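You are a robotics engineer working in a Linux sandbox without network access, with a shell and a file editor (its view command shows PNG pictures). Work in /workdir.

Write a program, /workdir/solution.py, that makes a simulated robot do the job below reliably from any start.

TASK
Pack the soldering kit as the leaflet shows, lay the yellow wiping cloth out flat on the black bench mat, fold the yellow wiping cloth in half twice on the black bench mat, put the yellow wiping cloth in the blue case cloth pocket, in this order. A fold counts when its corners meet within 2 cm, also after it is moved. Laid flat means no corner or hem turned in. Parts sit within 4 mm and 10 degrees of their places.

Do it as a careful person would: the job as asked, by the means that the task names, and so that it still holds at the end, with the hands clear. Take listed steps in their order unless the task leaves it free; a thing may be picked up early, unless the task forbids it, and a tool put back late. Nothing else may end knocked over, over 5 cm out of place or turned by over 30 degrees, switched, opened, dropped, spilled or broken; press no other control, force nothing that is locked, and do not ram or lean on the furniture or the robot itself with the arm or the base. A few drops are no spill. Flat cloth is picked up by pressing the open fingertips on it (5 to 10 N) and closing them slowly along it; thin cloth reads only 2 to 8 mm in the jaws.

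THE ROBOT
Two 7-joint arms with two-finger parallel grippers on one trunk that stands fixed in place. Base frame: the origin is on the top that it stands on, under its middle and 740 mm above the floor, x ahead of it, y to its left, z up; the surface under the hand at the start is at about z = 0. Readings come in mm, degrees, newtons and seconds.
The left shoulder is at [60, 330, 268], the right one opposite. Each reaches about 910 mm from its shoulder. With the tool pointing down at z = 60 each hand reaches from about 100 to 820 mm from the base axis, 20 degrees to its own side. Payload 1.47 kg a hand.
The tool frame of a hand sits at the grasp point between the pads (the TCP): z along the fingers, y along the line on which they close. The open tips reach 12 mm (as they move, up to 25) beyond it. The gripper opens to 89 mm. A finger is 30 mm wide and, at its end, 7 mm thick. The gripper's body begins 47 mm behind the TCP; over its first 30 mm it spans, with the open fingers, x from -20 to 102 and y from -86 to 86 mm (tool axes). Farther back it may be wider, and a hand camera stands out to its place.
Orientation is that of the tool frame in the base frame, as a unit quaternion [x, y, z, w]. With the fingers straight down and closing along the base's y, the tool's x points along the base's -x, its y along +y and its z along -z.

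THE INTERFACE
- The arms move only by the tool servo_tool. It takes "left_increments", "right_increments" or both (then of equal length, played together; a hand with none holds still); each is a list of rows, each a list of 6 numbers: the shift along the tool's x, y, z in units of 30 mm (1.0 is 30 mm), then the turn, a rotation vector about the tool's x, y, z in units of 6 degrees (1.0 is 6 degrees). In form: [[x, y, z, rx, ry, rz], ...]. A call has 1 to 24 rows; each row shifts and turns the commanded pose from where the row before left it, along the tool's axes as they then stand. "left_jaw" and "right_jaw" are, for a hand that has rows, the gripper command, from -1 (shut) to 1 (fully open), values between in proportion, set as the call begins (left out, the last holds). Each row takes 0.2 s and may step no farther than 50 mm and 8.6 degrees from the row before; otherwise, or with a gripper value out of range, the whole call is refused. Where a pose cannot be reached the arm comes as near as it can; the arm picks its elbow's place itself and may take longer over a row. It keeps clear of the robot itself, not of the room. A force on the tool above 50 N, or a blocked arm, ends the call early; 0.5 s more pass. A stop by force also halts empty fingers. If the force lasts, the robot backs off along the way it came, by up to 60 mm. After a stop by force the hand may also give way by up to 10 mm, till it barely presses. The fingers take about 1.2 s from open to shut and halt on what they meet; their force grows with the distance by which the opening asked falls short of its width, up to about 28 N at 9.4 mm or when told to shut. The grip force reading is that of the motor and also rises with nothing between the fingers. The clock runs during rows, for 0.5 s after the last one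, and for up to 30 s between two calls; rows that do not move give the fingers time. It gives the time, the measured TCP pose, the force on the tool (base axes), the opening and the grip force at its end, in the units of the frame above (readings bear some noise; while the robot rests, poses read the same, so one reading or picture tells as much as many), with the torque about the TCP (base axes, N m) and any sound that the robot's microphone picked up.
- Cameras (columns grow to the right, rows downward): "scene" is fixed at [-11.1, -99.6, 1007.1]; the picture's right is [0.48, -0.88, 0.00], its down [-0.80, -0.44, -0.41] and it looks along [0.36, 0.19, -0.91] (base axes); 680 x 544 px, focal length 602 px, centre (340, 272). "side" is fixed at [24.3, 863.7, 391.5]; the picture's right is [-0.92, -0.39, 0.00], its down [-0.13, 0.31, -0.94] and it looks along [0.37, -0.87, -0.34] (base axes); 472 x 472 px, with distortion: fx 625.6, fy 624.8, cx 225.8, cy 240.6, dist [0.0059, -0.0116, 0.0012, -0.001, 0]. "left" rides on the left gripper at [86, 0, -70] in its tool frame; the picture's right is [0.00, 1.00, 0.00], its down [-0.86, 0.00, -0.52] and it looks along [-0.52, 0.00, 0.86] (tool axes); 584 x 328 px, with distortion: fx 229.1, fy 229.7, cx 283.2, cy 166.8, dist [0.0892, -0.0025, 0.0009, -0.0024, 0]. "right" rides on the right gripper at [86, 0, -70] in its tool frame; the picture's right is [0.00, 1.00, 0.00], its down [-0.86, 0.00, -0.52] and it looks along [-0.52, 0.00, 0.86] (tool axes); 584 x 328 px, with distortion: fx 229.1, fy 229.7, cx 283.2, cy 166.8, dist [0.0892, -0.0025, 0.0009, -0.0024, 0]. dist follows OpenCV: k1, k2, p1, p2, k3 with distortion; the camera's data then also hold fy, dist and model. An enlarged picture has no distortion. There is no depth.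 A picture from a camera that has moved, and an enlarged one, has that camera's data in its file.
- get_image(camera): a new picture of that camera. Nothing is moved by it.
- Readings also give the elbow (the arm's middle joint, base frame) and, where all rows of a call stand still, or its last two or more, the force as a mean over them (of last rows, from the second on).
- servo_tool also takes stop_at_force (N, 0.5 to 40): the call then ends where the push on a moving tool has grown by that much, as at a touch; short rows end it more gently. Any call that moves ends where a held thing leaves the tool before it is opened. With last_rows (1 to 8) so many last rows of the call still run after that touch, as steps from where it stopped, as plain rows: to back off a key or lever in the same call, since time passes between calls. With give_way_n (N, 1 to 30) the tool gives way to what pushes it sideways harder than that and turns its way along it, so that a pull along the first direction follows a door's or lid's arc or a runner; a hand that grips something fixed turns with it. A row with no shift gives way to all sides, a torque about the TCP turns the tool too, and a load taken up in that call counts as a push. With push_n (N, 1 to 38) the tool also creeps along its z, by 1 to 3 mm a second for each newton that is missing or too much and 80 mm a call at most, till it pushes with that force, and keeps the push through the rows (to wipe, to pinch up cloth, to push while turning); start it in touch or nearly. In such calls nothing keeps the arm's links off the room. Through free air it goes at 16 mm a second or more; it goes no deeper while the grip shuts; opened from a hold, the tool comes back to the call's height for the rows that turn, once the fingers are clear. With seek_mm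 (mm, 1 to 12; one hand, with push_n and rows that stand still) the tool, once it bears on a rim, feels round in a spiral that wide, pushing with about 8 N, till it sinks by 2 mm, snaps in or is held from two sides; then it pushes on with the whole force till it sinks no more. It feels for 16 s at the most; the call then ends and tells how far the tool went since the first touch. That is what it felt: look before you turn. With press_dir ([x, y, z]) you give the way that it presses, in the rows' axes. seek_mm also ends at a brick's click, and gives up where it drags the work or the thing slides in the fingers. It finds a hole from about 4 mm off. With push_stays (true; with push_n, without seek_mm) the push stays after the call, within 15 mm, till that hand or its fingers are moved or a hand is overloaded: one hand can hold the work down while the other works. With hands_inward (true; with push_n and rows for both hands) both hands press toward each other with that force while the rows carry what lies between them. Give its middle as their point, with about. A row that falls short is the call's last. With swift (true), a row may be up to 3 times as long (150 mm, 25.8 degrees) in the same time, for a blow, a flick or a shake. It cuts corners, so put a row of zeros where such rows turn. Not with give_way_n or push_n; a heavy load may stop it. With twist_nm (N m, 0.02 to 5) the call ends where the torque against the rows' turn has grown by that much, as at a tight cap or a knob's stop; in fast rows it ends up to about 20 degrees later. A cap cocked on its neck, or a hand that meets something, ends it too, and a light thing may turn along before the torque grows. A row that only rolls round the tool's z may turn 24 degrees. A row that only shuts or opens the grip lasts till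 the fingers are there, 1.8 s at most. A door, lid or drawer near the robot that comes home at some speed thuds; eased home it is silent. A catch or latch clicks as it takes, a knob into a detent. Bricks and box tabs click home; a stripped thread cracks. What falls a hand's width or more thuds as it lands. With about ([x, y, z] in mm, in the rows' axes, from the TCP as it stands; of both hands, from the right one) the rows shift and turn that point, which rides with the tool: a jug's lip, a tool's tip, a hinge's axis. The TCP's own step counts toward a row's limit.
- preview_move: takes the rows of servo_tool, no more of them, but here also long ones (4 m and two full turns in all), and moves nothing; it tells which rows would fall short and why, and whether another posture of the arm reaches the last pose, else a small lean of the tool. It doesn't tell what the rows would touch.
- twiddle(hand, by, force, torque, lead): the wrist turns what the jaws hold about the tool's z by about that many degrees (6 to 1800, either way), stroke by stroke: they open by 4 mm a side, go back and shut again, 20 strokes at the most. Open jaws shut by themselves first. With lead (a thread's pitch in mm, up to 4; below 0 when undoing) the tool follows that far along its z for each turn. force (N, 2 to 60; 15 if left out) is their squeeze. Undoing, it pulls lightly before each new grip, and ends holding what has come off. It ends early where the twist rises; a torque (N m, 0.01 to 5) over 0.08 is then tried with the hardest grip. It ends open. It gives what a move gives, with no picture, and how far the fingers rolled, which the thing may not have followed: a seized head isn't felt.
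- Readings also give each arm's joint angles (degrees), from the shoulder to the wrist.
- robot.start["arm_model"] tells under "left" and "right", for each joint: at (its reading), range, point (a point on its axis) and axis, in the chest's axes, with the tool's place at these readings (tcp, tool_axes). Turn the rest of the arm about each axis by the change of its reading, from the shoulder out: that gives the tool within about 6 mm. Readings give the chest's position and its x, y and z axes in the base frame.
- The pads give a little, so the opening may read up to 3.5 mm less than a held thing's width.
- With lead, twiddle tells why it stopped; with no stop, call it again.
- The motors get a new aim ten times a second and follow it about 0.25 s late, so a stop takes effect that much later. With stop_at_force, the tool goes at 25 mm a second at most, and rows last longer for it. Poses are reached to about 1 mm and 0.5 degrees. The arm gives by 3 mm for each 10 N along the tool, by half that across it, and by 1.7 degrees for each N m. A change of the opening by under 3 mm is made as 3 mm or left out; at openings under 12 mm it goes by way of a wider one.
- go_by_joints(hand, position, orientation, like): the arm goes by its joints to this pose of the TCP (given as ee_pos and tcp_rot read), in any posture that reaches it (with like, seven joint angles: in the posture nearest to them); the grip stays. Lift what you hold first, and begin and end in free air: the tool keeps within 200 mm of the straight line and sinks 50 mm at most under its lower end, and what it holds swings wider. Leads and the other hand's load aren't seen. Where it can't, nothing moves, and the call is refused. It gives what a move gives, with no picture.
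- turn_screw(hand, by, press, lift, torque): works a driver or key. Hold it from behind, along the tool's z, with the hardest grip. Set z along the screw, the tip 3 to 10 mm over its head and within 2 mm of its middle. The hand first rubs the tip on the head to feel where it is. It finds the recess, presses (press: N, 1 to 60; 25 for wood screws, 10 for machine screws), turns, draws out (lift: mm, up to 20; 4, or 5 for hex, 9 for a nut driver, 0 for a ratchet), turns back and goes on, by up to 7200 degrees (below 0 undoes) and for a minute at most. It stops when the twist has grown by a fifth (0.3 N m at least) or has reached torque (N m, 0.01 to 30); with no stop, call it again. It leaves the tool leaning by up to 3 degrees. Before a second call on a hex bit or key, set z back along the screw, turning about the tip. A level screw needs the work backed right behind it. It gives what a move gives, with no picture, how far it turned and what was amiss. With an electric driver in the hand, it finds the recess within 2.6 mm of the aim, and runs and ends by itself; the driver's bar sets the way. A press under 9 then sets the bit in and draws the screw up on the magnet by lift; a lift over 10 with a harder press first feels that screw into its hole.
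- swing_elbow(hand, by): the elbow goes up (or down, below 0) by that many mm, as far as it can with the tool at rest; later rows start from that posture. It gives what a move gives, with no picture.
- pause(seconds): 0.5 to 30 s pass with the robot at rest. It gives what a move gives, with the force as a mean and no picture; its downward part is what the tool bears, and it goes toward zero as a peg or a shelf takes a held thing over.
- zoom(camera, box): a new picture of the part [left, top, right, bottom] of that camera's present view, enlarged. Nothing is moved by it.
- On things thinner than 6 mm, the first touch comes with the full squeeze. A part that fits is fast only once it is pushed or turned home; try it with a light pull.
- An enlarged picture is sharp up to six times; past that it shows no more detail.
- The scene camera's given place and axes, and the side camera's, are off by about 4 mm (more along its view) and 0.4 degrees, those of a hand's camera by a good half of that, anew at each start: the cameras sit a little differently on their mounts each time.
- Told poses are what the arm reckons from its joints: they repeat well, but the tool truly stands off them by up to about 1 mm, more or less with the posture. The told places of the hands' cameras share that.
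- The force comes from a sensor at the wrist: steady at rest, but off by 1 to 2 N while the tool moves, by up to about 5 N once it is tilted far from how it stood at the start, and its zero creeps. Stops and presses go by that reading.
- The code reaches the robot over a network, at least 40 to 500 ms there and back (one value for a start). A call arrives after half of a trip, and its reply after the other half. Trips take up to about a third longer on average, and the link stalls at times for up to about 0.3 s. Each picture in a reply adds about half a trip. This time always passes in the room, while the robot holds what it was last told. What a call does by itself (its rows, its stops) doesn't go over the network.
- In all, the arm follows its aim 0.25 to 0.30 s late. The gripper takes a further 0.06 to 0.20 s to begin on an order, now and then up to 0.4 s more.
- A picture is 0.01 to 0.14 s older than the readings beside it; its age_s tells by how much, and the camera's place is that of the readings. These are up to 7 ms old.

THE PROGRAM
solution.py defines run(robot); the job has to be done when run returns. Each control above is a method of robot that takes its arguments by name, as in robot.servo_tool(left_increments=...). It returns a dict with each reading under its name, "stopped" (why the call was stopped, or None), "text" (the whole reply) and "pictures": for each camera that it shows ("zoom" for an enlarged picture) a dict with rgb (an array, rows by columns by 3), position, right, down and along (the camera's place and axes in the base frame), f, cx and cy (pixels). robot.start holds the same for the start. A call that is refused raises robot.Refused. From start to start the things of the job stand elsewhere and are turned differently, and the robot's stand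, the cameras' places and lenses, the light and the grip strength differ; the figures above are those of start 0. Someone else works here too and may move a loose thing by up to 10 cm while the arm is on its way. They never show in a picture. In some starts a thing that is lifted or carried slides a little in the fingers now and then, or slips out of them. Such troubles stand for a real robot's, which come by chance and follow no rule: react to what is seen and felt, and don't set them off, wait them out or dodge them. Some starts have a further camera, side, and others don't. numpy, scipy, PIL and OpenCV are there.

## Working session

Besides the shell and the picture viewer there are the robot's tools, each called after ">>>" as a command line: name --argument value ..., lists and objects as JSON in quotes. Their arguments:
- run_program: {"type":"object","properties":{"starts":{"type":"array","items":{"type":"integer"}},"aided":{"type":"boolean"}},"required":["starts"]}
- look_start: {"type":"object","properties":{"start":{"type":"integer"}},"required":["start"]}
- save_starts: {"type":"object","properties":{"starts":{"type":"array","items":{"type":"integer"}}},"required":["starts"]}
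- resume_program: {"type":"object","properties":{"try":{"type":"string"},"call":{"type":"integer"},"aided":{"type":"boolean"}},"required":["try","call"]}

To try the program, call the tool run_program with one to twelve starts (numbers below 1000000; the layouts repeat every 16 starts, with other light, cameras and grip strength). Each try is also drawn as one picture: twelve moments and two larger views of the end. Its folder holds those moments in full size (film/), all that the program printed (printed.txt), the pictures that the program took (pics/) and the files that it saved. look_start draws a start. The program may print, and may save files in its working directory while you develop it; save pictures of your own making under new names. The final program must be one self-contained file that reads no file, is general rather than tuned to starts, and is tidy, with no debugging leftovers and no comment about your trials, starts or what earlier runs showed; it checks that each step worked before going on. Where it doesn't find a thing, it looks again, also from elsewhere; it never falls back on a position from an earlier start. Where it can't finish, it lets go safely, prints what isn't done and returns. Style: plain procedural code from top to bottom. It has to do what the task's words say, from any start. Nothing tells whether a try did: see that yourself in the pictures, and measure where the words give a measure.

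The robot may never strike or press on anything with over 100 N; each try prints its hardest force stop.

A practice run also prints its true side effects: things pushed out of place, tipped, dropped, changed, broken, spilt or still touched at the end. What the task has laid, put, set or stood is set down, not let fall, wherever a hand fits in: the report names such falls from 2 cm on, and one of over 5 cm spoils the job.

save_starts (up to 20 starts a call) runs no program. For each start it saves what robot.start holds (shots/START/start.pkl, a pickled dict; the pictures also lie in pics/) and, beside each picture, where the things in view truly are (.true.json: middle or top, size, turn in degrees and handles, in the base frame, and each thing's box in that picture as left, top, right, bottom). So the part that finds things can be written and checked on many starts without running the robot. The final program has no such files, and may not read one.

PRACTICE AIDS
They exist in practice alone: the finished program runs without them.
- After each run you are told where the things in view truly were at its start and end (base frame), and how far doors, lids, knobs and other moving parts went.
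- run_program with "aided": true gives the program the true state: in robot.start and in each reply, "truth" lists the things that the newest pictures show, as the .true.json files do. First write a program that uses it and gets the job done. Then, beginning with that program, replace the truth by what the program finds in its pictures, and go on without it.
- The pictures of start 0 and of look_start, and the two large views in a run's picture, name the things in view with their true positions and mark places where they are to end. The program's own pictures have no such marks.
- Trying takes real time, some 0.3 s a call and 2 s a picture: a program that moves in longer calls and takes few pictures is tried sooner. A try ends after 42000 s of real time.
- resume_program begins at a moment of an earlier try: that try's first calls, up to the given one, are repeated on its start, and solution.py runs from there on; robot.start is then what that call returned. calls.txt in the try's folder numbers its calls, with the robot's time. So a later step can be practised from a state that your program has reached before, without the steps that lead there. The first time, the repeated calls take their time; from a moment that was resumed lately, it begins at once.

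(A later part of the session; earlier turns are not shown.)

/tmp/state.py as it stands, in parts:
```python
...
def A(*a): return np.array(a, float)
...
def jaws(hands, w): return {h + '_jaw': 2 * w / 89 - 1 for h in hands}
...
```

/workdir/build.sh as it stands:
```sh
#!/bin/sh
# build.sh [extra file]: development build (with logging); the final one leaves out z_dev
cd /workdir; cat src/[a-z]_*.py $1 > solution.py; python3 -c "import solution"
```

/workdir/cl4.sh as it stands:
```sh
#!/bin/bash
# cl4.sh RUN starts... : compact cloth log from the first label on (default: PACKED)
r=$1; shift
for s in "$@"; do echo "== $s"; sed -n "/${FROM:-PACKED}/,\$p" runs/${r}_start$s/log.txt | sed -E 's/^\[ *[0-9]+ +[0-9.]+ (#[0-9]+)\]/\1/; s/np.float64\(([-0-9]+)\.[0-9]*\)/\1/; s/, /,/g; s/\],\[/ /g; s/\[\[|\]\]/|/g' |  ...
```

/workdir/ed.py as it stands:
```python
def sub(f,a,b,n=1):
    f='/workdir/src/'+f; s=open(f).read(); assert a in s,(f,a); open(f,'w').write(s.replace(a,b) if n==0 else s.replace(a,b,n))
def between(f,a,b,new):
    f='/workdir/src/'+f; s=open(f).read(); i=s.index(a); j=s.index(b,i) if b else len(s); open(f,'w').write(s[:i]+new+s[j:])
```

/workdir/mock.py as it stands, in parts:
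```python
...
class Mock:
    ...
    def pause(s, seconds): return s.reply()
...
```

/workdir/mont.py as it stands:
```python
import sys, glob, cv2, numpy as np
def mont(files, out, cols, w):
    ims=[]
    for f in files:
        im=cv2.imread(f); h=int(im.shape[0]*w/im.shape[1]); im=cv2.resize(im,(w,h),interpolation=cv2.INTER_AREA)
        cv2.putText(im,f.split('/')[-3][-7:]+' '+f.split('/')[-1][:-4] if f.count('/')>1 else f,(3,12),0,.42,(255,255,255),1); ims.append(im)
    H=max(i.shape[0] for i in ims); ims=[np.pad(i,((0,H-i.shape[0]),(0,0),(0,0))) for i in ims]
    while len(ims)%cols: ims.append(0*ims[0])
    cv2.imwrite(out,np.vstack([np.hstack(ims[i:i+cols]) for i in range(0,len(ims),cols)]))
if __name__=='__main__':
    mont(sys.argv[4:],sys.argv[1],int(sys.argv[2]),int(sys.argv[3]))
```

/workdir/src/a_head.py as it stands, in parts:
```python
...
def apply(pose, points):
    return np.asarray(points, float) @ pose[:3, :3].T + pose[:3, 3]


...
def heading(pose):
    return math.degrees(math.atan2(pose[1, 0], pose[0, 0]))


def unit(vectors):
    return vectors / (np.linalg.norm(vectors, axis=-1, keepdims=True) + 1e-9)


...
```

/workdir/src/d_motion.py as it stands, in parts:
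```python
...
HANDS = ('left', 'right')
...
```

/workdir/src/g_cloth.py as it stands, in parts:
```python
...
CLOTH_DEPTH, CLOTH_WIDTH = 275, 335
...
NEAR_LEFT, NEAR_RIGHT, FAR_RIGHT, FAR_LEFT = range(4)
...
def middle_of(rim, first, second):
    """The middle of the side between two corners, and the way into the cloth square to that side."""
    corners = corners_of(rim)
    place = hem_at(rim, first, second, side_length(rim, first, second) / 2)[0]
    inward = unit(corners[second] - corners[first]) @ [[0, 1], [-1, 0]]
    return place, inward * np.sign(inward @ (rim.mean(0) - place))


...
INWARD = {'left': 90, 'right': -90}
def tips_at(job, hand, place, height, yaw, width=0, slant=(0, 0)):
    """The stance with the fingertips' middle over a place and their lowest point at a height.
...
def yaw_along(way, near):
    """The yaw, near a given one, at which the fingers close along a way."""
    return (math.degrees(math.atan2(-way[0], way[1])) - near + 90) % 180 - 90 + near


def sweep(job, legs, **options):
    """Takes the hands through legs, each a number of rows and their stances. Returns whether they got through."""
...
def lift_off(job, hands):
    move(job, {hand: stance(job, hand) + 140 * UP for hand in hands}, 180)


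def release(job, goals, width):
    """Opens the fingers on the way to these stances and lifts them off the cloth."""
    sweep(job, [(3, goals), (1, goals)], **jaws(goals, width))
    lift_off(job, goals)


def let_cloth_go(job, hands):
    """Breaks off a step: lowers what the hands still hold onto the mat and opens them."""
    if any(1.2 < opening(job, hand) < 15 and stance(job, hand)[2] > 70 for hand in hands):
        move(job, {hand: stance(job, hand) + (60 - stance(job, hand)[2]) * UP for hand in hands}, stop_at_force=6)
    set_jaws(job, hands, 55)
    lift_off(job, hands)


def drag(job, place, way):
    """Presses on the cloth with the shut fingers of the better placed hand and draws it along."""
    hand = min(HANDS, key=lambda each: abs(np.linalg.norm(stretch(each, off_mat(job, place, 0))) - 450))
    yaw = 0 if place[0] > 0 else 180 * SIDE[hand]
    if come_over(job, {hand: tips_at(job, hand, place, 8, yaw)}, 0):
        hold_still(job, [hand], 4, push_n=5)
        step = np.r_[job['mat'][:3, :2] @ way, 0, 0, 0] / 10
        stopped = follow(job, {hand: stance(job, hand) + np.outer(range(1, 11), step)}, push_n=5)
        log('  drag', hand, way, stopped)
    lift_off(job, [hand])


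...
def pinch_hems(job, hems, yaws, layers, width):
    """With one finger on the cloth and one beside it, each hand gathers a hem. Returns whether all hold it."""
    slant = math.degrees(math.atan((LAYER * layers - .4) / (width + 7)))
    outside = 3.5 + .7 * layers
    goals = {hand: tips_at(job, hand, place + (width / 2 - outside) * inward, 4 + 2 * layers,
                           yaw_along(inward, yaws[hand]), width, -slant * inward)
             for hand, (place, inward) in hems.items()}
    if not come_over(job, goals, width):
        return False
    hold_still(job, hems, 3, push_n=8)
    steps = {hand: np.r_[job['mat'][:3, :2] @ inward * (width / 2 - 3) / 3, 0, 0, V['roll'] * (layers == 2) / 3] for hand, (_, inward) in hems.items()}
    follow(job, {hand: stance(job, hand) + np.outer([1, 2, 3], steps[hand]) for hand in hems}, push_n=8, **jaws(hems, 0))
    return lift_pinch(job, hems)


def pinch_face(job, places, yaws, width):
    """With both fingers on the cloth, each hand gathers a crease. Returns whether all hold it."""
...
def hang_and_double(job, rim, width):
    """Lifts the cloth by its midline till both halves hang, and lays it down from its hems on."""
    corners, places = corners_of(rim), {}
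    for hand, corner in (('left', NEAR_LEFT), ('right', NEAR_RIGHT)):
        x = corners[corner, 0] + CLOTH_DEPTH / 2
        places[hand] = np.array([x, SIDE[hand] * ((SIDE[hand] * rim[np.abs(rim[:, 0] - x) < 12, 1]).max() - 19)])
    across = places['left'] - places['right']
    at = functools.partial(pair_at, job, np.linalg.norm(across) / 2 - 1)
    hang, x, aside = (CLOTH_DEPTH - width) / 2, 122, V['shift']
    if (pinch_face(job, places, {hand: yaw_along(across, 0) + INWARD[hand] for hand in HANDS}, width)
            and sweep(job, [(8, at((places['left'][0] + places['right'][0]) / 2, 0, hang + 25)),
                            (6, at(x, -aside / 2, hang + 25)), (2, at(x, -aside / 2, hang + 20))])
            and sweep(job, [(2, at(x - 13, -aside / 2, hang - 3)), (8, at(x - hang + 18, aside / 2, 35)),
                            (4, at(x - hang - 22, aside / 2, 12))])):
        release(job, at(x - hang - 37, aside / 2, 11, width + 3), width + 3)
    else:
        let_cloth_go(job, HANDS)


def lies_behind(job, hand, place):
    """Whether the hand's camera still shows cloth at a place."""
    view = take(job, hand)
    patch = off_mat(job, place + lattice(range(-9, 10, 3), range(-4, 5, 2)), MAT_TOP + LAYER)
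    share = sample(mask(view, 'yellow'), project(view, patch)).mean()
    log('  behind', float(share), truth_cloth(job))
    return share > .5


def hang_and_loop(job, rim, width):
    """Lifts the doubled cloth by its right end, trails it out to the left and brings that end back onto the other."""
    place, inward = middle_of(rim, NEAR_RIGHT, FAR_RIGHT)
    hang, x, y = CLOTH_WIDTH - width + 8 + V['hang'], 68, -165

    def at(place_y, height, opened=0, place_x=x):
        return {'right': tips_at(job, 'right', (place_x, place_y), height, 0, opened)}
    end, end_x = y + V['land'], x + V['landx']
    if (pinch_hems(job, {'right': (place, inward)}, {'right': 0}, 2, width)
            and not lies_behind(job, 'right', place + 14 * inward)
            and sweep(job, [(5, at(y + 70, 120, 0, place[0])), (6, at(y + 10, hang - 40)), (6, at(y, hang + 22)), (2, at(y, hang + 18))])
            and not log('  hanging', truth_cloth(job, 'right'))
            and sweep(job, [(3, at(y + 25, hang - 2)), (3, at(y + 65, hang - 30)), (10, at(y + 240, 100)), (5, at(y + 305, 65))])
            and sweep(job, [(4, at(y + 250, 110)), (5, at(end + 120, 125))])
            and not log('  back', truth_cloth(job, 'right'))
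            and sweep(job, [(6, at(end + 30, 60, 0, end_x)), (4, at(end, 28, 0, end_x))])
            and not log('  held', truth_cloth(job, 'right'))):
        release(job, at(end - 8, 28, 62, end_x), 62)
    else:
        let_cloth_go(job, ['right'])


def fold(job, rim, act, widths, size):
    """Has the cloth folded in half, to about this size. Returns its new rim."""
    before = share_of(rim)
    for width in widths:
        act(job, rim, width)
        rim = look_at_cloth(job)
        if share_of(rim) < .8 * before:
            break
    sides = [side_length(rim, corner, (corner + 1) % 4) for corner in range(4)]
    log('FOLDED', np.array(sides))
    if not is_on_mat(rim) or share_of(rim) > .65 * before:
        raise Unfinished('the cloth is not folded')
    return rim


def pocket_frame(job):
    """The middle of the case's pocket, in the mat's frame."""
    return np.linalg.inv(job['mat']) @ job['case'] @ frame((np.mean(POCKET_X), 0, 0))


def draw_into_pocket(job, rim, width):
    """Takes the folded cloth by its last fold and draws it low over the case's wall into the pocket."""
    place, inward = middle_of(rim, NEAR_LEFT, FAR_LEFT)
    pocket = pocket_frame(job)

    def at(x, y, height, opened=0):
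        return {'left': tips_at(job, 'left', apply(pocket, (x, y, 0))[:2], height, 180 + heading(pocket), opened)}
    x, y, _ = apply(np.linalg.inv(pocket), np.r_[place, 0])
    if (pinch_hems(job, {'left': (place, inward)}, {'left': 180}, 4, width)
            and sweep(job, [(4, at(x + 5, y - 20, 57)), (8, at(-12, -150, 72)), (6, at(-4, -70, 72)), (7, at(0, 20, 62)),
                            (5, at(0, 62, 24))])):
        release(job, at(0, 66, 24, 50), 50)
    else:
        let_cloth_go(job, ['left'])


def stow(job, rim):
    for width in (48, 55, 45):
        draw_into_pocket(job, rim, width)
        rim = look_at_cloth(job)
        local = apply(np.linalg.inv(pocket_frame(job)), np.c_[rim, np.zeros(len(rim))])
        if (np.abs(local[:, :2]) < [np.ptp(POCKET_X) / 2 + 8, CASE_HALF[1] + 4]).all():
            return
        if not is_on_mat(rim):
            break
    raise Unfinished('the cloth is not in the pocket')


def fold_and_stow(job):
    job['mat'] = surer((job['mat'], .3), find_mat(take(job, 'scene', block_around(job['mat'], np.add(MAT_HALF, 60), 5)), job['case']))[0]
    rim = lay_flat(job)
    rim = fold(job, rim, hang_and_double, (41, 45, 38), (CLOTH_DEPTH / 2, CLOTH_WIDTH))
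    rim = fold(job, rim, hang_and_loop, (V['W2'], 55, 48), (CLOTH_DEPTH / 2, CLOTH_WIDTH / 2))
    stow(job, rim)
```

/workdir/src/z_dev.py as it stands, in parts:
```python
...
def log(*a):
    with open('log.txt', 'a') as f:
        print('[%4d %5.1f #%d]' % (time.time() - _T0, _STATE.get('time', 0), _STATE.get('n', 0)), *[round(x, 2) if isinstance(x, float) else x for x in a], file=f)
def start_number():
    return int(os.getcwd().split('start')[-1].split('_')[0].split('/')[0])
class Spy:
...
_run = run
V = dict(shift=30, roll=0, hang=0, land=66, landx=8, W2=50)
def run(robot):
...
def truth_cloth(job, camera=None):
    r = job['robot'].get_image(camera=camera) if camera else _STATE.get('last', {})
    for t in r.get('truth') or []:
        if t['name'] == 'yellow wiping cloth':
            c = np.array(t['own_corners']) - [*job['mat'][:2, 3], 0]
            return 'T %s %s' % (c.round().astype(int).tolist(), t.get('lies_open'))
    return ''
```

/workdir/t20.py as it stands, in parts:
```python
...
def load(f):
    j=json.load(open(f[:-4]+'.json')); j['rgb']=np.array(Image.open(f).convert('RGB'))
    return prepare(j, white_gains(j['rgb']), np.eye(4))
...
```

View /workdir/v/a.png

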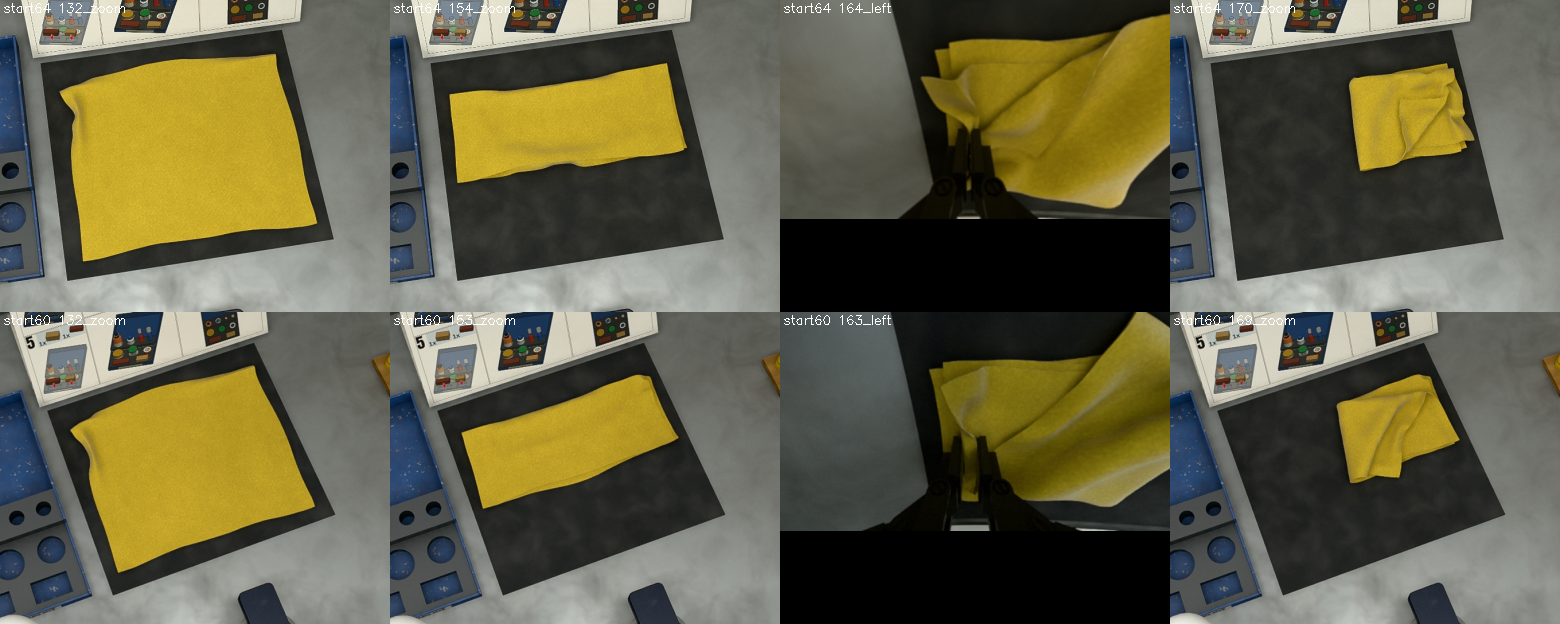

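```bash
cd /workdir
cat ex.sh; grep -E '^(36[0-4]) ' runs/035_start20/calls.txt | cut -c1-150; sed -n '360,364p' runs/035_start20/calls.txt | cut -c1-150; sed -n '1,60p' src/e_look.py; cat ed.py
```

```text
#!/bin/sh
# ex.sh RUN efile : embed the job state of RUN, then build with efile
cd /workdir; python3 - $1 > /tmp/state.py <<'P'
import pickle,sys,base64
j=pickle.load(open('runs/%s/job.pkl'%sys.argv[1],'rb'))
for c in j['cameras'].values(): c['rgb']=c['rgb'].shape; c['masks']={}
print('_JOB=%r'%base64.b64encode(pickle.dumps(j)))
P
cat e0.py >> /tmp/state.py; cat $2 >> /tmp/state.py; ./build.sh /tmp/state.py
360 577.6 s servo_tool
361 578.8 s servo_tool
362 579.0 s get_image
363 579.4 s zoom
364 581.4 s servo_tool
360 577.6 s servo_tool
361 578.8 s servo_tool
362 579.0 s get_image
363 579.4 s zoom
364 581.4 s servo_tool

# ---------------------------------------------------------------- looking

def take(job, camera, around=None):
    """A new view from a camera, enlarged around some points if they are given."""
    if around is None:
        picture = job['robot'].get_image(camera=camera)['pictures'][camera]
    else:
        whole = job['cameras'][camera]
        mounted = tool(job, camera) @ whole['pose'] if camera in HANDS else whole['pose']
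        pixels, size = project(whole, around, mounted), np.array(whole['rgb'].shape[1::-1])
        half = np.minimum(max(*(np.ptp(pixels, axis=0) / size), 1 / 6), 1) * size / 2
        middle = np.clip((pixels.min(0) + pixels.max(0)) / 2, half, size - half)
        box = [int(value) for value in np.r_[middle - half, middle + half]]
        picture = job['robot'].zoom(camera=camera, box=box)['pictures']['zoom']
    return prepare(picture, job['gains'][camera], job['mounts'][camera])


def hiding(job, hand=None):
    """The solids that may hide some of the case: the parts and a looking hand's fingers."""
    solids = [apply(pose, hull_of(name)) for name, pose in job['parts'].items()]
    if hand in HANDS:
        solids += list(apply(tool(job, hand), box_corners(hand_boxes(opening(job, hand))[:6])))
    return solids


def view_stance(hand, place, yaw, height):
    """A stance from which the hand's camera looks down on a place."""
    back = turn('z', yaw) @ [.4 * (height + 70) - 86, 0, 0]
    return np.r_[place[:2] - back[:2], height, yaw, 0, 0]


def survey_case(job):
    """Finds the case and the mat, and with the case sets the cameras' errors right."""
    park(job)
    case = mat = None, 0
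    for hand, y in ((None, 0), ('left', 300), ('left', 0), ('right', -300)):
        if hand:
            move(job, {hand: np.array([270, y, 380, 0, 0, 0.0])})
        view = take(job, hand or 'scene')
        park(job)
        case = surer(case, find_case(view))
        mat = surer(mat, find_mat(view, case[0])) if case[1] else mat
        if min(case[1], mat[1]) > .35:
            break
    if min(case[1], mat[1]) < .25:
        raise Unfinished('the case or the mat was not found')
    job['case'], job['mat'] = case[0], mat[0]

    foam = job['case'] @ frame((-80, 0, 0))
    views = []
    for yaw in (180, 90, 0):
        travel(job, 'left', view_stance('left', np.maximum(foam[:3, 3], [285, -np.inf, 0]), yaw, 175))
        views.append(take(job, 'left', block_around(foam, (105, 115), HIGH_FOAM)))
    guess = find_case(views[-1])[0]
    job['case'], mount, support = snap(views, case_edges(), guess, (20, 20, 0, 0, 0, 5), 10, (2, 2, 2, .2, .2, .2))
    if support < .6:
        raise Unfinished('the case could not be measured')
    job['mounts']['left'] = mount
    park(job)
def sub(f,a,b,n=1):
    f='/workdir/src/'+f; s=open(f).read(); assert a in s,(f,a); open(f,'w').write(s.replace(a,b) if n==0 else s.replace(a,b,n))
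def between(f,a,b,new):
    f='/workdir/src/'+f; s=open(f).read(); i=s.index(a); j=s.index(b,i) if b else len(s); open(f,'w').write(s[:i]+new+s[j:])
```

```bash
cd /workdir; cat e0.py | cut -c1-200 | head -30; cat mock.py | head -60 | cut -c1-200
```

```text
import base64
def restore(robot):
    job = pickle.loads(base64.b64decode(_JOB))
    for c in job['cameras'].values(): c['rgb'] = np.zeros(c['rgb'], np.float32)
    job['robot'] = Spy(robot)
    job['reading'] = job['robot'].pause(seconds=.5)
    return job
def truth_cloth(job, camera='scene', label=''):
    if camera == 'scene':
        whole = job['cameras'][camera]
        px = project(whole, block_around(job['mat'] @ frame((0, -40, 0)), (190, 240), 30)) if label[:1] != 'P' else project(whole, block_around(job['case'], (190, 130), 30))
        size = np.array([680, 544]); half = min(max(np.ptp(px, axis=0) / size), 1) * size / 2
        mid = np.clip((px.min(0) + px.max(0)) / 2, half, size - half)
        r = job['robot'].zoom(camera='scene', box=[int(v) for v in np.r_[mid - half, mid + half]])
    else:
        r = job['robot'].get_image(camera=camera)
    for t in r.get('truth') or []:
        if t['name'] == 'yellow wiping cloth':
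            log(label, {k: (np.array(v).astype(int).tolist() if isinstance(v, list) else v) for k, v in t.items() if k not in ('box', 'name', 'corners')})
            return np.array(t['own_corners'])
    log(label, 'no truth')
def A(*a): return np.array(a, float)
def press_shut(job, hands, force=7):
    rows = {h + '_increments': [[0.0] * 6] * 2 for h in hands}
    job['reading'] = job['robot'].servo_tool(**rows, push_n=force)
    rows = {h + '_increments': [[0.0] * 6] * 7 for h in hands}
    job['reading'] = job['robot'].servo_tool(**rows, push_n=force, **{h + '_jaw': -1.0 for h in hands})
    log('pinch', [(stance(job, h), opening(job, h), job['reading'][h + '_force']) for h in hands], job['reading']['stopped'])
def goto(job, goals, speed=150):
    s = move(job, goals, speed)
"""Dry run of solution.py against a kinematic stand-in (start pictures only)."""
import pickle, sys, os, json, glob, numpy as np
from scipy.spatial.transform import Rotation as R
class Mock:
    class Refused(Exception): pass
    def __init__(s, n):
        s.start = pickle.load(open('/workdir/shots/%d/start.pkl' % n, 'rb'))
        d = json.load(open(glob.glob('/workdir/shots/%d/pics/*scene*.true.json' % n)[0]))
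        s.start['truth'] = d if isinstance(d, list) else d['things']
        s.r = dict(s.start); s.r['stopped'] = None
    def reply(s, **k): return {**s.r, 'text': '', **k}
    def servo_tool(s, **k):
        lens = {len(k[h + '_increments']) for h in ('left', 'right') if h + '_increments' in k}
        assert len(lens) == 1 and 1 <= max(lens) <= 24, lens
        for h in ('left', 'right'):
            p, q = np.array(s.r[h + '_ee_pos'], float), R.from_quat(s.r[h + '_tcp_rot'])
            for row in k.get(h + '_increments', []):
                row = np.array(row)
                if np.linalg.norm(row[:3]) * 30 > 50 or np.linalg.norm(row[3:]) * 6 > 8.6: raise s.Refused('row too long %s' % row)
                p = p + q.apply(row[:3] * 30); q = q * R.from_rotvec(row[3:] * 6, degrees=True)
            s.r[h + '_ee_pos'], s.r[h + '_tcp_rot'] = p.tolist(), q.as_quat().tolist()
            if h + '_jaw' in k:
                w = (k[h + '_jaw'] + 1) * 44.5
                s.r[h + '_opening'] = w + 11 if 21.9 < s.r[h + '_opening'] - w < 25.1 and w > 5 else max(w, 2.3)
        s.r['time'] += .5 + .2 * max(lens)
        return s.reply()
    def get_image(s, camera): return s.reply()
    def zoom(s, camera, box): return s.reply(pictures={'zoom': s.start['pictures'][camera]})
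    def pause(s, seconds): return s.reply()
    def preview_move(s, **k): return s.reply()
    def go_by_joints(s, **k): return s.reply()
for n in map(int, sys.argv[1:]):
    d = '/tmp/mock/x_start%d' % n; os.makedirs(d, exist_ok=True); os.chdir(d)
    for f in glob.glob('*.txt'): os.remove(f)
    g = {}; exec(compile(open('/workdir/solution.py').read(), 'solution.py', 'exec'), g)
    rims = pickle.load(open('/workdir/v/rims.pkl', 'rb')); look = g['look_at_cloth']
    def fake(job): look(job); return rims.pop(0)
    g['look_at_cloth'] = fake
    for f, r in (('is_packed', True), ('lies_behind', False)): g[f] = lambda *a, f=g[f], r=r: (f(*a), r)[1]
    g['track_case'] = lambda job, *a, f=g['track_case']: (f(job, *a), job['case'])[1]
    take = g['take']; g['take'] = lambda job, c, a=None: (take(job, c, a), take(job, 'scene'))[1]
    g['calibrate'] = lambda *a: None
    m = Mock(n % 16); g['run'](m); print(n, 'ok, sim', round(m.r['time']))
```

```bash
cd /workdir; cp -r src bak/src_035; python3 - <<'E'
from ed import *
f='g_cloth.py'
between(f,"    hang, x, aside = (CLOTH_DEPTH - width)","def lies_behind",'''    hang, x = (CLOTH_DEPTH - width) / 2, -50
    if (pinch_face(job, places, {hand: yaw_along(across, 0) + INWARD[hand] for hand in HANDS}, width)
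            and sweep(job, [(8, at((places['left'][0] + places['right'][0]) / 2, 0, hang + 25)),
                            (4, at(x, 0, hang + 25)), (2, at(x, 0, hang + 20))])
            and sweep(job, [(2, at(x + 13, 0, hang - 3)), (8, at(x + hang - 18, 0, 35)), (4, at(x + hang + 22, 0, 12))])):
        release(job, at(x + hang + 37, 0, 11, width + 3), width + 3)
    else:
        let_cloth_go(job, HANDS)


''')
between(f,"def hang_and_loop","def fold(job",'''def turn_over(job, rim, width):
    """Takes the doubled cloth by its right end and carries that in an arc onto the left end."""
    (start, inward), (end, back) = middle_of(rim, NEAR_RIGHT, FAR_RIGHT), middle_of(rim, NEAR_LEFT, FAR_LEFT)
    yaws, way = (yaw_along(inward, 0), yaw_along(back, 0)), unit(end - start)

    def at(place, height, share=1, opened=0):
        return {'right': tips_at(job, 'right', place, height, np.interp(share, (0, 1), yaws), opened)}
    first, last = start + (width - 8) * inward, end + V['short'] * back
    arc = [(1, at(first + (1 - math.cos(math.pi * share)) / 2 * (last - first),
                  17 + V['arc'] * abs(math.sin(math.pi * share)) ** 1.3, share)) for share in np.arange(1, 21) / 20]
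    if (pinch_hems(job, {'right': (start, inward)}, {'right': 0}, 2, width)
            and not lies_behind(job, 'right', start + 14 * inward) and sweep(job, arc)
            and not log('  held', last, truth_cloth(job, 'right'))):
        opened = at(last + 26 * way, 14, 1, 56)
        sweep(job, [(3, opened), (1, opened)], **jaws(opened, 56))
        log('  open', truth_cloth(job, 'right'))
        if V['wipe']:
            sweep(job, [(6, at(last + (26 + V['wipe']) * way, V['wipez'], 1, 56))])
            log('  wiped', truth_cloth(job, 'right'))
        lift_off(job, ['right'])
    else:
        let_cloth_go(job, ['right'])


''')
between(f,"def draw_into_pocket","def stow(",'''def draw_into_pocket(job, rim, width):
    """Lifts the folded cloth by its last fold, turns it round and draws it over the case's wall into the pocket."""
    place, inward = middle_of(rim, NEAR_RIGHT, FAR_RIGHT)
    pocket = pocket_frame(job)

    def at(x, y, height, opened=0, yaw=180):
        return {'left': tips_at(job, 'left', apply(pocket, (x, y, 0))[:2], height, yaw + heading(pocket), opened)}
    x = apply(np.linalg.inv(pocket), np.r_[place, 0])[0]
    if (pinch_hems(job, {'left': (place, inward)}, {'left': 0}, 4, width)
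            and sweep(job, [(8, at(x, -195, 130, 0, 0)), (4, at(x, -190, 175, 0, 0)), (24, at(-30, -190, 175))])
            and not log('  turned', truth_cloth(job, 'left'))
            and sweep(job, [(2, at(-30, -190, 150)), (7, at(-12, -100, 85)), (4, at(-4, -60, 72)), (7, at(0, 20, 62)),
                            (5, at(0, 62, 24))])):
        release(job, at(0, 66, 24, 50), 50)
    else:
        let_cloth_go(job, ['left'])


''')
sub(f,"fold(job, rim, hang_and_loop,","fold(job, rim, turn_over,")
sub(f,"0, 0, V['roll'] * (layers == 2) / 3]","0, 0, 0]")
sub('z_dev.py',"V = dict(shift=30, roll=0, hang=0, land=66, landx=8, W2=50)","V = dict(short=32, arc=85, wipe=0, wipez=14, W2=50)")
E
cat > res.sh <<'E'
#!/bin/sh
# res.sh RUN 'python body using job' : build a resume experiment with the job state of RUN
cd /workdir; python3 - "$1" "$2" > /tmp/state.py <<'P'
import pickle,sys,base64,textwrap
j=pickle.load(open('runs/%s/job.pkl'%sys.argv[1],'rb'))
for c in j['cameras'].values(): c['rgb']=c['rgb'].shape; c['masks']={}
print('import base64\n_JOB=%r'%base64.b64encode(pickle.dumps(j)))
print('''def A(*a): return np.array(a, float)
def run(robot):
    job = pickle.loads(base64.b64decode(_JOB))
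    for c in job['cameras'].values(): c['rgb'] = np.zeros(c['rgb'], np.float32)
    job['robot'] = Spy(robot)
    job['reading'] = job['robot'].pause(seconds=.5)
    try:
%s
    except Exception: log(traceback.format_exc())'''%textwrap.indent(sys.argv[2],' '*8))
P
./build.sh /tmp/state.py
E
chmod +x res.sh; ./build.sh; python3 mock.py 14 && tail -12 /tmp/mock/x_start14/log.txt | cut -c1-150
./res.sh 035_start20 "rim = look_at_cloth(job)
rim = fold(job, rim, hang_and_double, (41,), 0)
rim = fold(job, rim, turn_over, (50,), 0)
stow(job, rim)"
```

```text
Not done: the cloth is not in the pocket
14 ok, sim 439
[  26 389.1 #436]   behind 0.69 T [[-110, -134, 16], [-133, -318, 1], [139, -348, 1], [150, -119, 3]] 0.64
[  26 393.6 #438]   held [ 40.  144.3] T [[-110, -134, 16], [-133, -318, 1], [139, -348, 1], [150, -119, 3]] 0.64
[  26 394.9 #440]   open T [[-110, -134, 16], [-133, -318, 1], [139, -348, 1], [150, -119, 3]] 0.64
[  26 402.6 #443]   rewinding right [47.5, -19.4, -11.0, 120.8, -3.7, 78.3, -142.1]
[  26 402.6 #448] cloth [[-104, -130], [-131, -316], [138, -346], [101, -138]] 0.478 T [[-110, -134, 16], [-133, -318, 1], [139, -348, 1], [150, -119,
[  26 402.6 #448] FOLDED [170.8 126.3 181.2 144. ]
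[  26 414.7 #457]   pinched 1 [(2.3, 0.1)]
[  26 422.9 #460]   turned T [[-110, -134, 16], [-133, -318, 1], [139, -348, 1], [150, -119, 3]] 0.64
[  26 439.5 #468]   rewinding right [47.5, -19.4, -11.0, 120.8, -3.7, 78.3, -142.1]
[  26 439.5 #473] cloth [[-104, -130], [-131, -316], [138, -346], [101, -138]] 0.478 T [[-110, -134, 16], [-133, -318, 1], [139, -348, 1], [150, -119,
[  26 439.5 #473] NOT DONE the cloth is not in the pocket
[  26 439.5 #473]   rewinding right [47.5, -19.4, -11.0, 120.8, -3.7, 78.3, -142.1]
```

```bash
cd /workdir; cat >> /tmp/state.py <<'E'
_resume = run
def run(robot):
    if robot.start['time'] > 5: return _resume(robot)
    V.update([{}, dict(short=38, wipe=45), dict(short=38, arc=70, W2=46)][start_number() // 16 % 3]); log('V', V)
    try: _run(Spy(robot))
    except Exception: log(traceback.format_exc())
E
./build.sh /tmp/state.py
```

```text
(no output)
```

>>> resume_program --try "035_start20" --call 363 --aided true

```text
start 20: the program ran to its end; ended at 694 s after 60 calls; force stops 0; side effects: none; picture: runs/036_start20/film.png
truly, at the start (base frame, mm): orange gas can middle [437.0, 115.0, 55.0], turned 47.0 degrees; heat gel bottle middle [234.0, 137.0, 40.0], turned 13.0 degrees; red fitting brush middle [278.0, 68.0, 13.0], turned -98.0 degrees; blue fitting brush middle [273.0, 4.0, 13.0], turned -80.0 degrees; small flux tin middle [424.0, -73.0, 18.0], turned 137.0 degrees; green solder reel middle [349.0, 143.0, 23.0], turned -91.0 degrees; red tape spool middle [253.0, -90.0, 14.0], turned -122.0 degrees; brown abrasive block middle [158.0, 26.0, 15.0], turned -56.0 degrees; small olive box middle [383.0, 38.0, 16.0], turned 100.0 degrees; yellow wiping cloth middle [309.0, -221.0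, 6.0], its own corners [[175.0, -148.0, 3.0], [168.0, -327.0, 1.0], [441.0, -354.0, 1.0], [446.0, -119.0, 4.0]], 64% lying open; black bench mat top [322.0, 0.0, 2.0], turned 90.0 degrees; blue case cloth pocket top [431.0, 330.0, 4.0], turned 90.0 degrees; soldering kit leaflet middle [595.0, -10.0, 133.0], turned -90.0 degrees; blue soldering case middle [345.0, 330.0, 19.0], turned -90.0 degrees; yellow pipe tail middle [363.0, -386.0, 49.0], turned 90.0 degrees; blue pipe tail middle [311.0, -386.0, 49.0], turned 90.0 degrees
truly, at the end (base frame, mm): orange gas can middle [315.0, 406.0, 57.0], turned 46.0 degrees; heat gel bottle middle [314.0, 344.0, 42.0], turned 13.0 degrees; red fitting brush middle [315.0, 291.0, 64.0], turned -179.0 degrees; blue fitting brush middle [315.0, 248.0, 64.0], turned -180.0 degrees; small flux tin middle [251.0, 400.0, 20.0], turned 136.0 degrees; green solder reel middle [252.0, 325.0, 25.0], turned -91.0 degrees; red tape spool middle [252.0, 258.0, 16.0], turned -122.0 degrees; brown abrasive block middle [195.0, 378.0, 17.0], turned -91.0 degrees; small olive box middle [195.0, 276.0, 18.0], turned 90.0 degrees; yellow wiping cloth middle [431.0, 343.0, 9.0], its own corners [[502.0, 256.0, 7.0], [479.0, 261.0, 17.0], [495.0, 273.0, 11.0], [490.0, 260.0, 5.0]], 27% lying open; black bench mat top [322.0, 0.0, 2.0], turned 90.0 degrees; blue case cloth pocket top [431.0, 330.0, 4.0], turned 90.0 degrees; manifold leaflet middle [509.0, -670.0, 133.0], turned -90.0 degrees; new cartridge middle [205.0, 665.0, 30.0], turned 90.0 degrees; blue pipe tail middle [311.0, -386.0, 49.0], turned 90.0 degrees; yellow pipe tail middle [363.0, -386.0, 49.0], turned 90.0 degrees
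```

```bash
cd /workdir; FROM=cloth ./cl4.sh 036 20
```

```text
== 20
#3 cloth |-138,170 -142,-159 125,-167 123,170| 0.989 T |-138,171,3 -143,-160,3 126,-168,3 128,167,3| 1.0
#12   pinched 2 [(2.3,24.4),(2.3,27.4)]
#23 cloth |-30,176 -30,-165 105,-167 103,170| 0.508 T |-32,177,8 -35,-158,12 -31,-166,10 -29,170,6| 0.51
#23 FOLDED [342.  136.  338.  134.1]
#30   pinched 0 [(9.9,25.7)]
#31   behind 0.0 T |-32,177,8 -20,-130,56 -11,-157,29 -29,170,6| 0.48
#33   held [ 35.2 138.8] T |-32,177,7 26,149,6 -23,106,29 -29,170,5| 0.26
#35   open T |-32,177,6 24,150,6 -32,165,19 -29,170,5| 0.26
#40 cloth |-32,174 -40,6 101,8 103,170| 0.251 T |-32,177,6 24,150,6 -32,165,19 -29,170,5| 0.26
#40 FOLDED [168.2 142.  162.  136.1]
#47   pinched 0 [(8.4,16.9)]
#50   turned T |155,134,29 118,135,26 135,116,47 144,145,29| 0.07
#60 cloth |45,426 45,260 179,258 183,432| 0.255 T |180,256,7 157,261,17 173,273,11 168,260,5| 0.27
```

```bash
cd /workdir; ls runs/036_start20/pics | grep png | tr '\n' ' '; python3 mont.py v/a.png 3 520 $(ls runs/036_start20/pics/*.png | grep -v -e scene -e '/000_' | tail -7 | grep -v XXX | head -7 | sed -n '1,5p;7p')
```

```text
406_zoom.png 408_scene.png 409_zoom.png 429_scene.png 430_zoom.png 438_right.png 440_right.png 442_right.png 446_scene.png 447_zoom.png 457_left.png 467_scene.png 468_zoom.png 
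```

View /workdir/v/a.png

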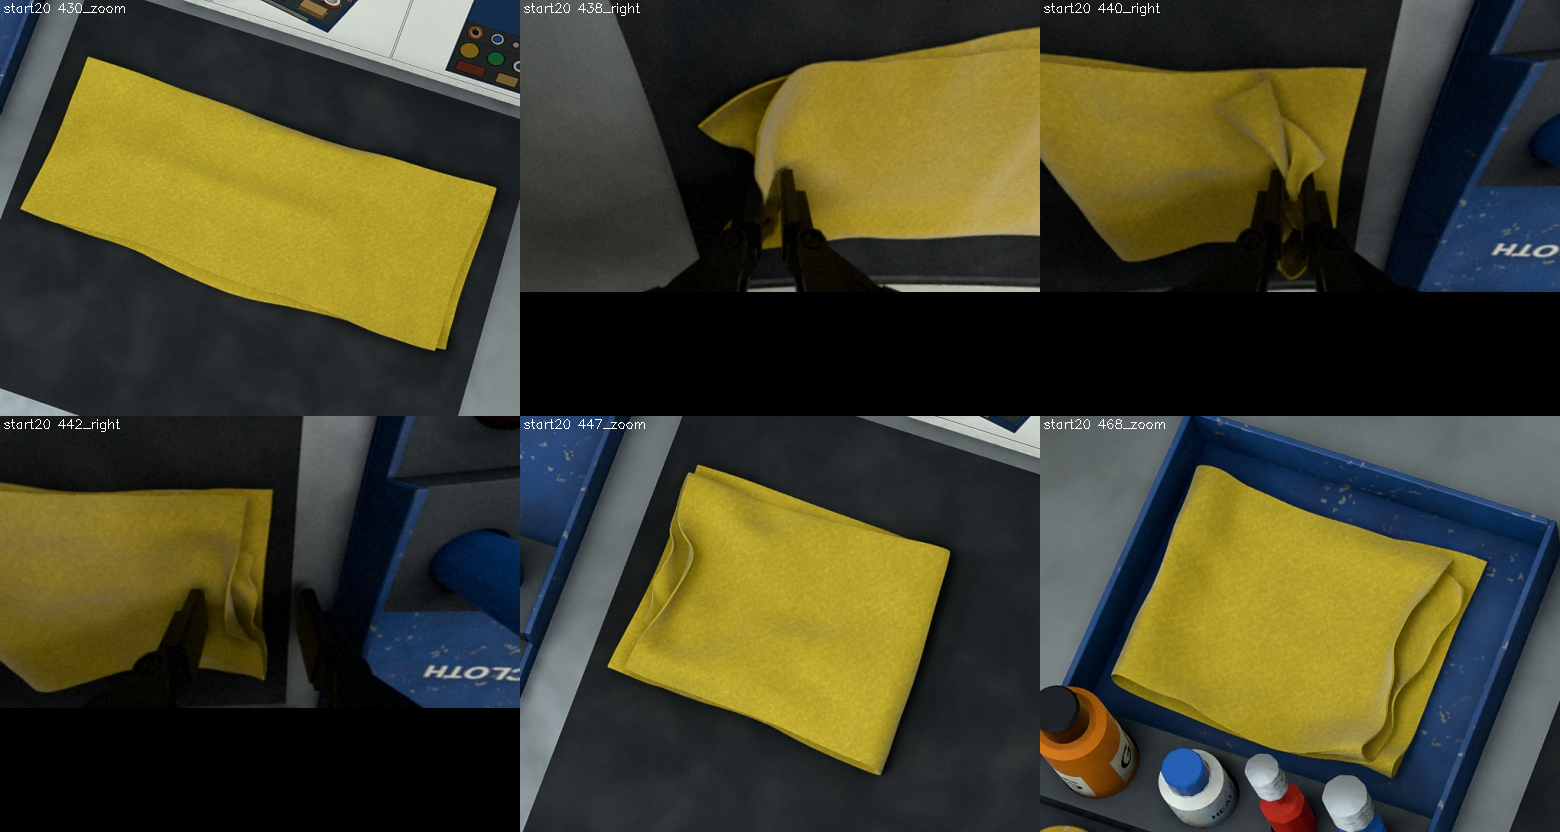

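```bash
cd /workdir; python3 - <<'E'
from ed import *
f='g_cloth.py'
sub(f,"(width / 2 - 3) / 3, 0, 0, 0]","(width / 2 - 3) / 3, 0, 0, V['roll'] * (layers > 1) / 3]")
sub(f,"opened = at(last + 26 * way, 14, 1, 56)","opened = at(last + (width / 2 + 1) * way, 14, 1, width + 6)")
sub(f,"**jaws(opened, 56))","**jaws(opened, width + 6))")
sub(f,"at(last + (26 + V['wipe']) * way, V['wipez'], 1, 56)","at(last + (width / 2 + 1 + V['wipe']) * way, V['wipez'], 1, width + 6)")
sub(f,"end + V['short'] * back","end + (width - 50 + V['short']) * back")
sub('z_dev.py',"V = dict(short=32,","V = dict(roll=3, short=25,")
E
cat > /tmp/e.py <<'E'
VARIANTS = [{}, dict(arc=110, wipe=30, wipez=16), dict(W2=68, arc=80)]
E
./build.sh /tmp/e.py; python3 mock.py 46; python3 - <<'E'
import sys; sys.path.insert(0,'/workdir')
import solution as S, numpy as np
job={'mat':np.eye(4)}; job['mat'][0,3]=322
print(S.tips_at(job,'right',(40,-130),8,0,50,-2.6*np.array([0,1.])), S.tips_at(job,'left',(40,30),8,0,48,-5.8*np.array([0,1.])))
E
```

```text
Not done: the cloth is not in the pocket
46 ok, sim 440
[ 362.  -131.    32.    -0.     0.     2.6] [362.   27.7  33.9   0.    0.    5.8]
```

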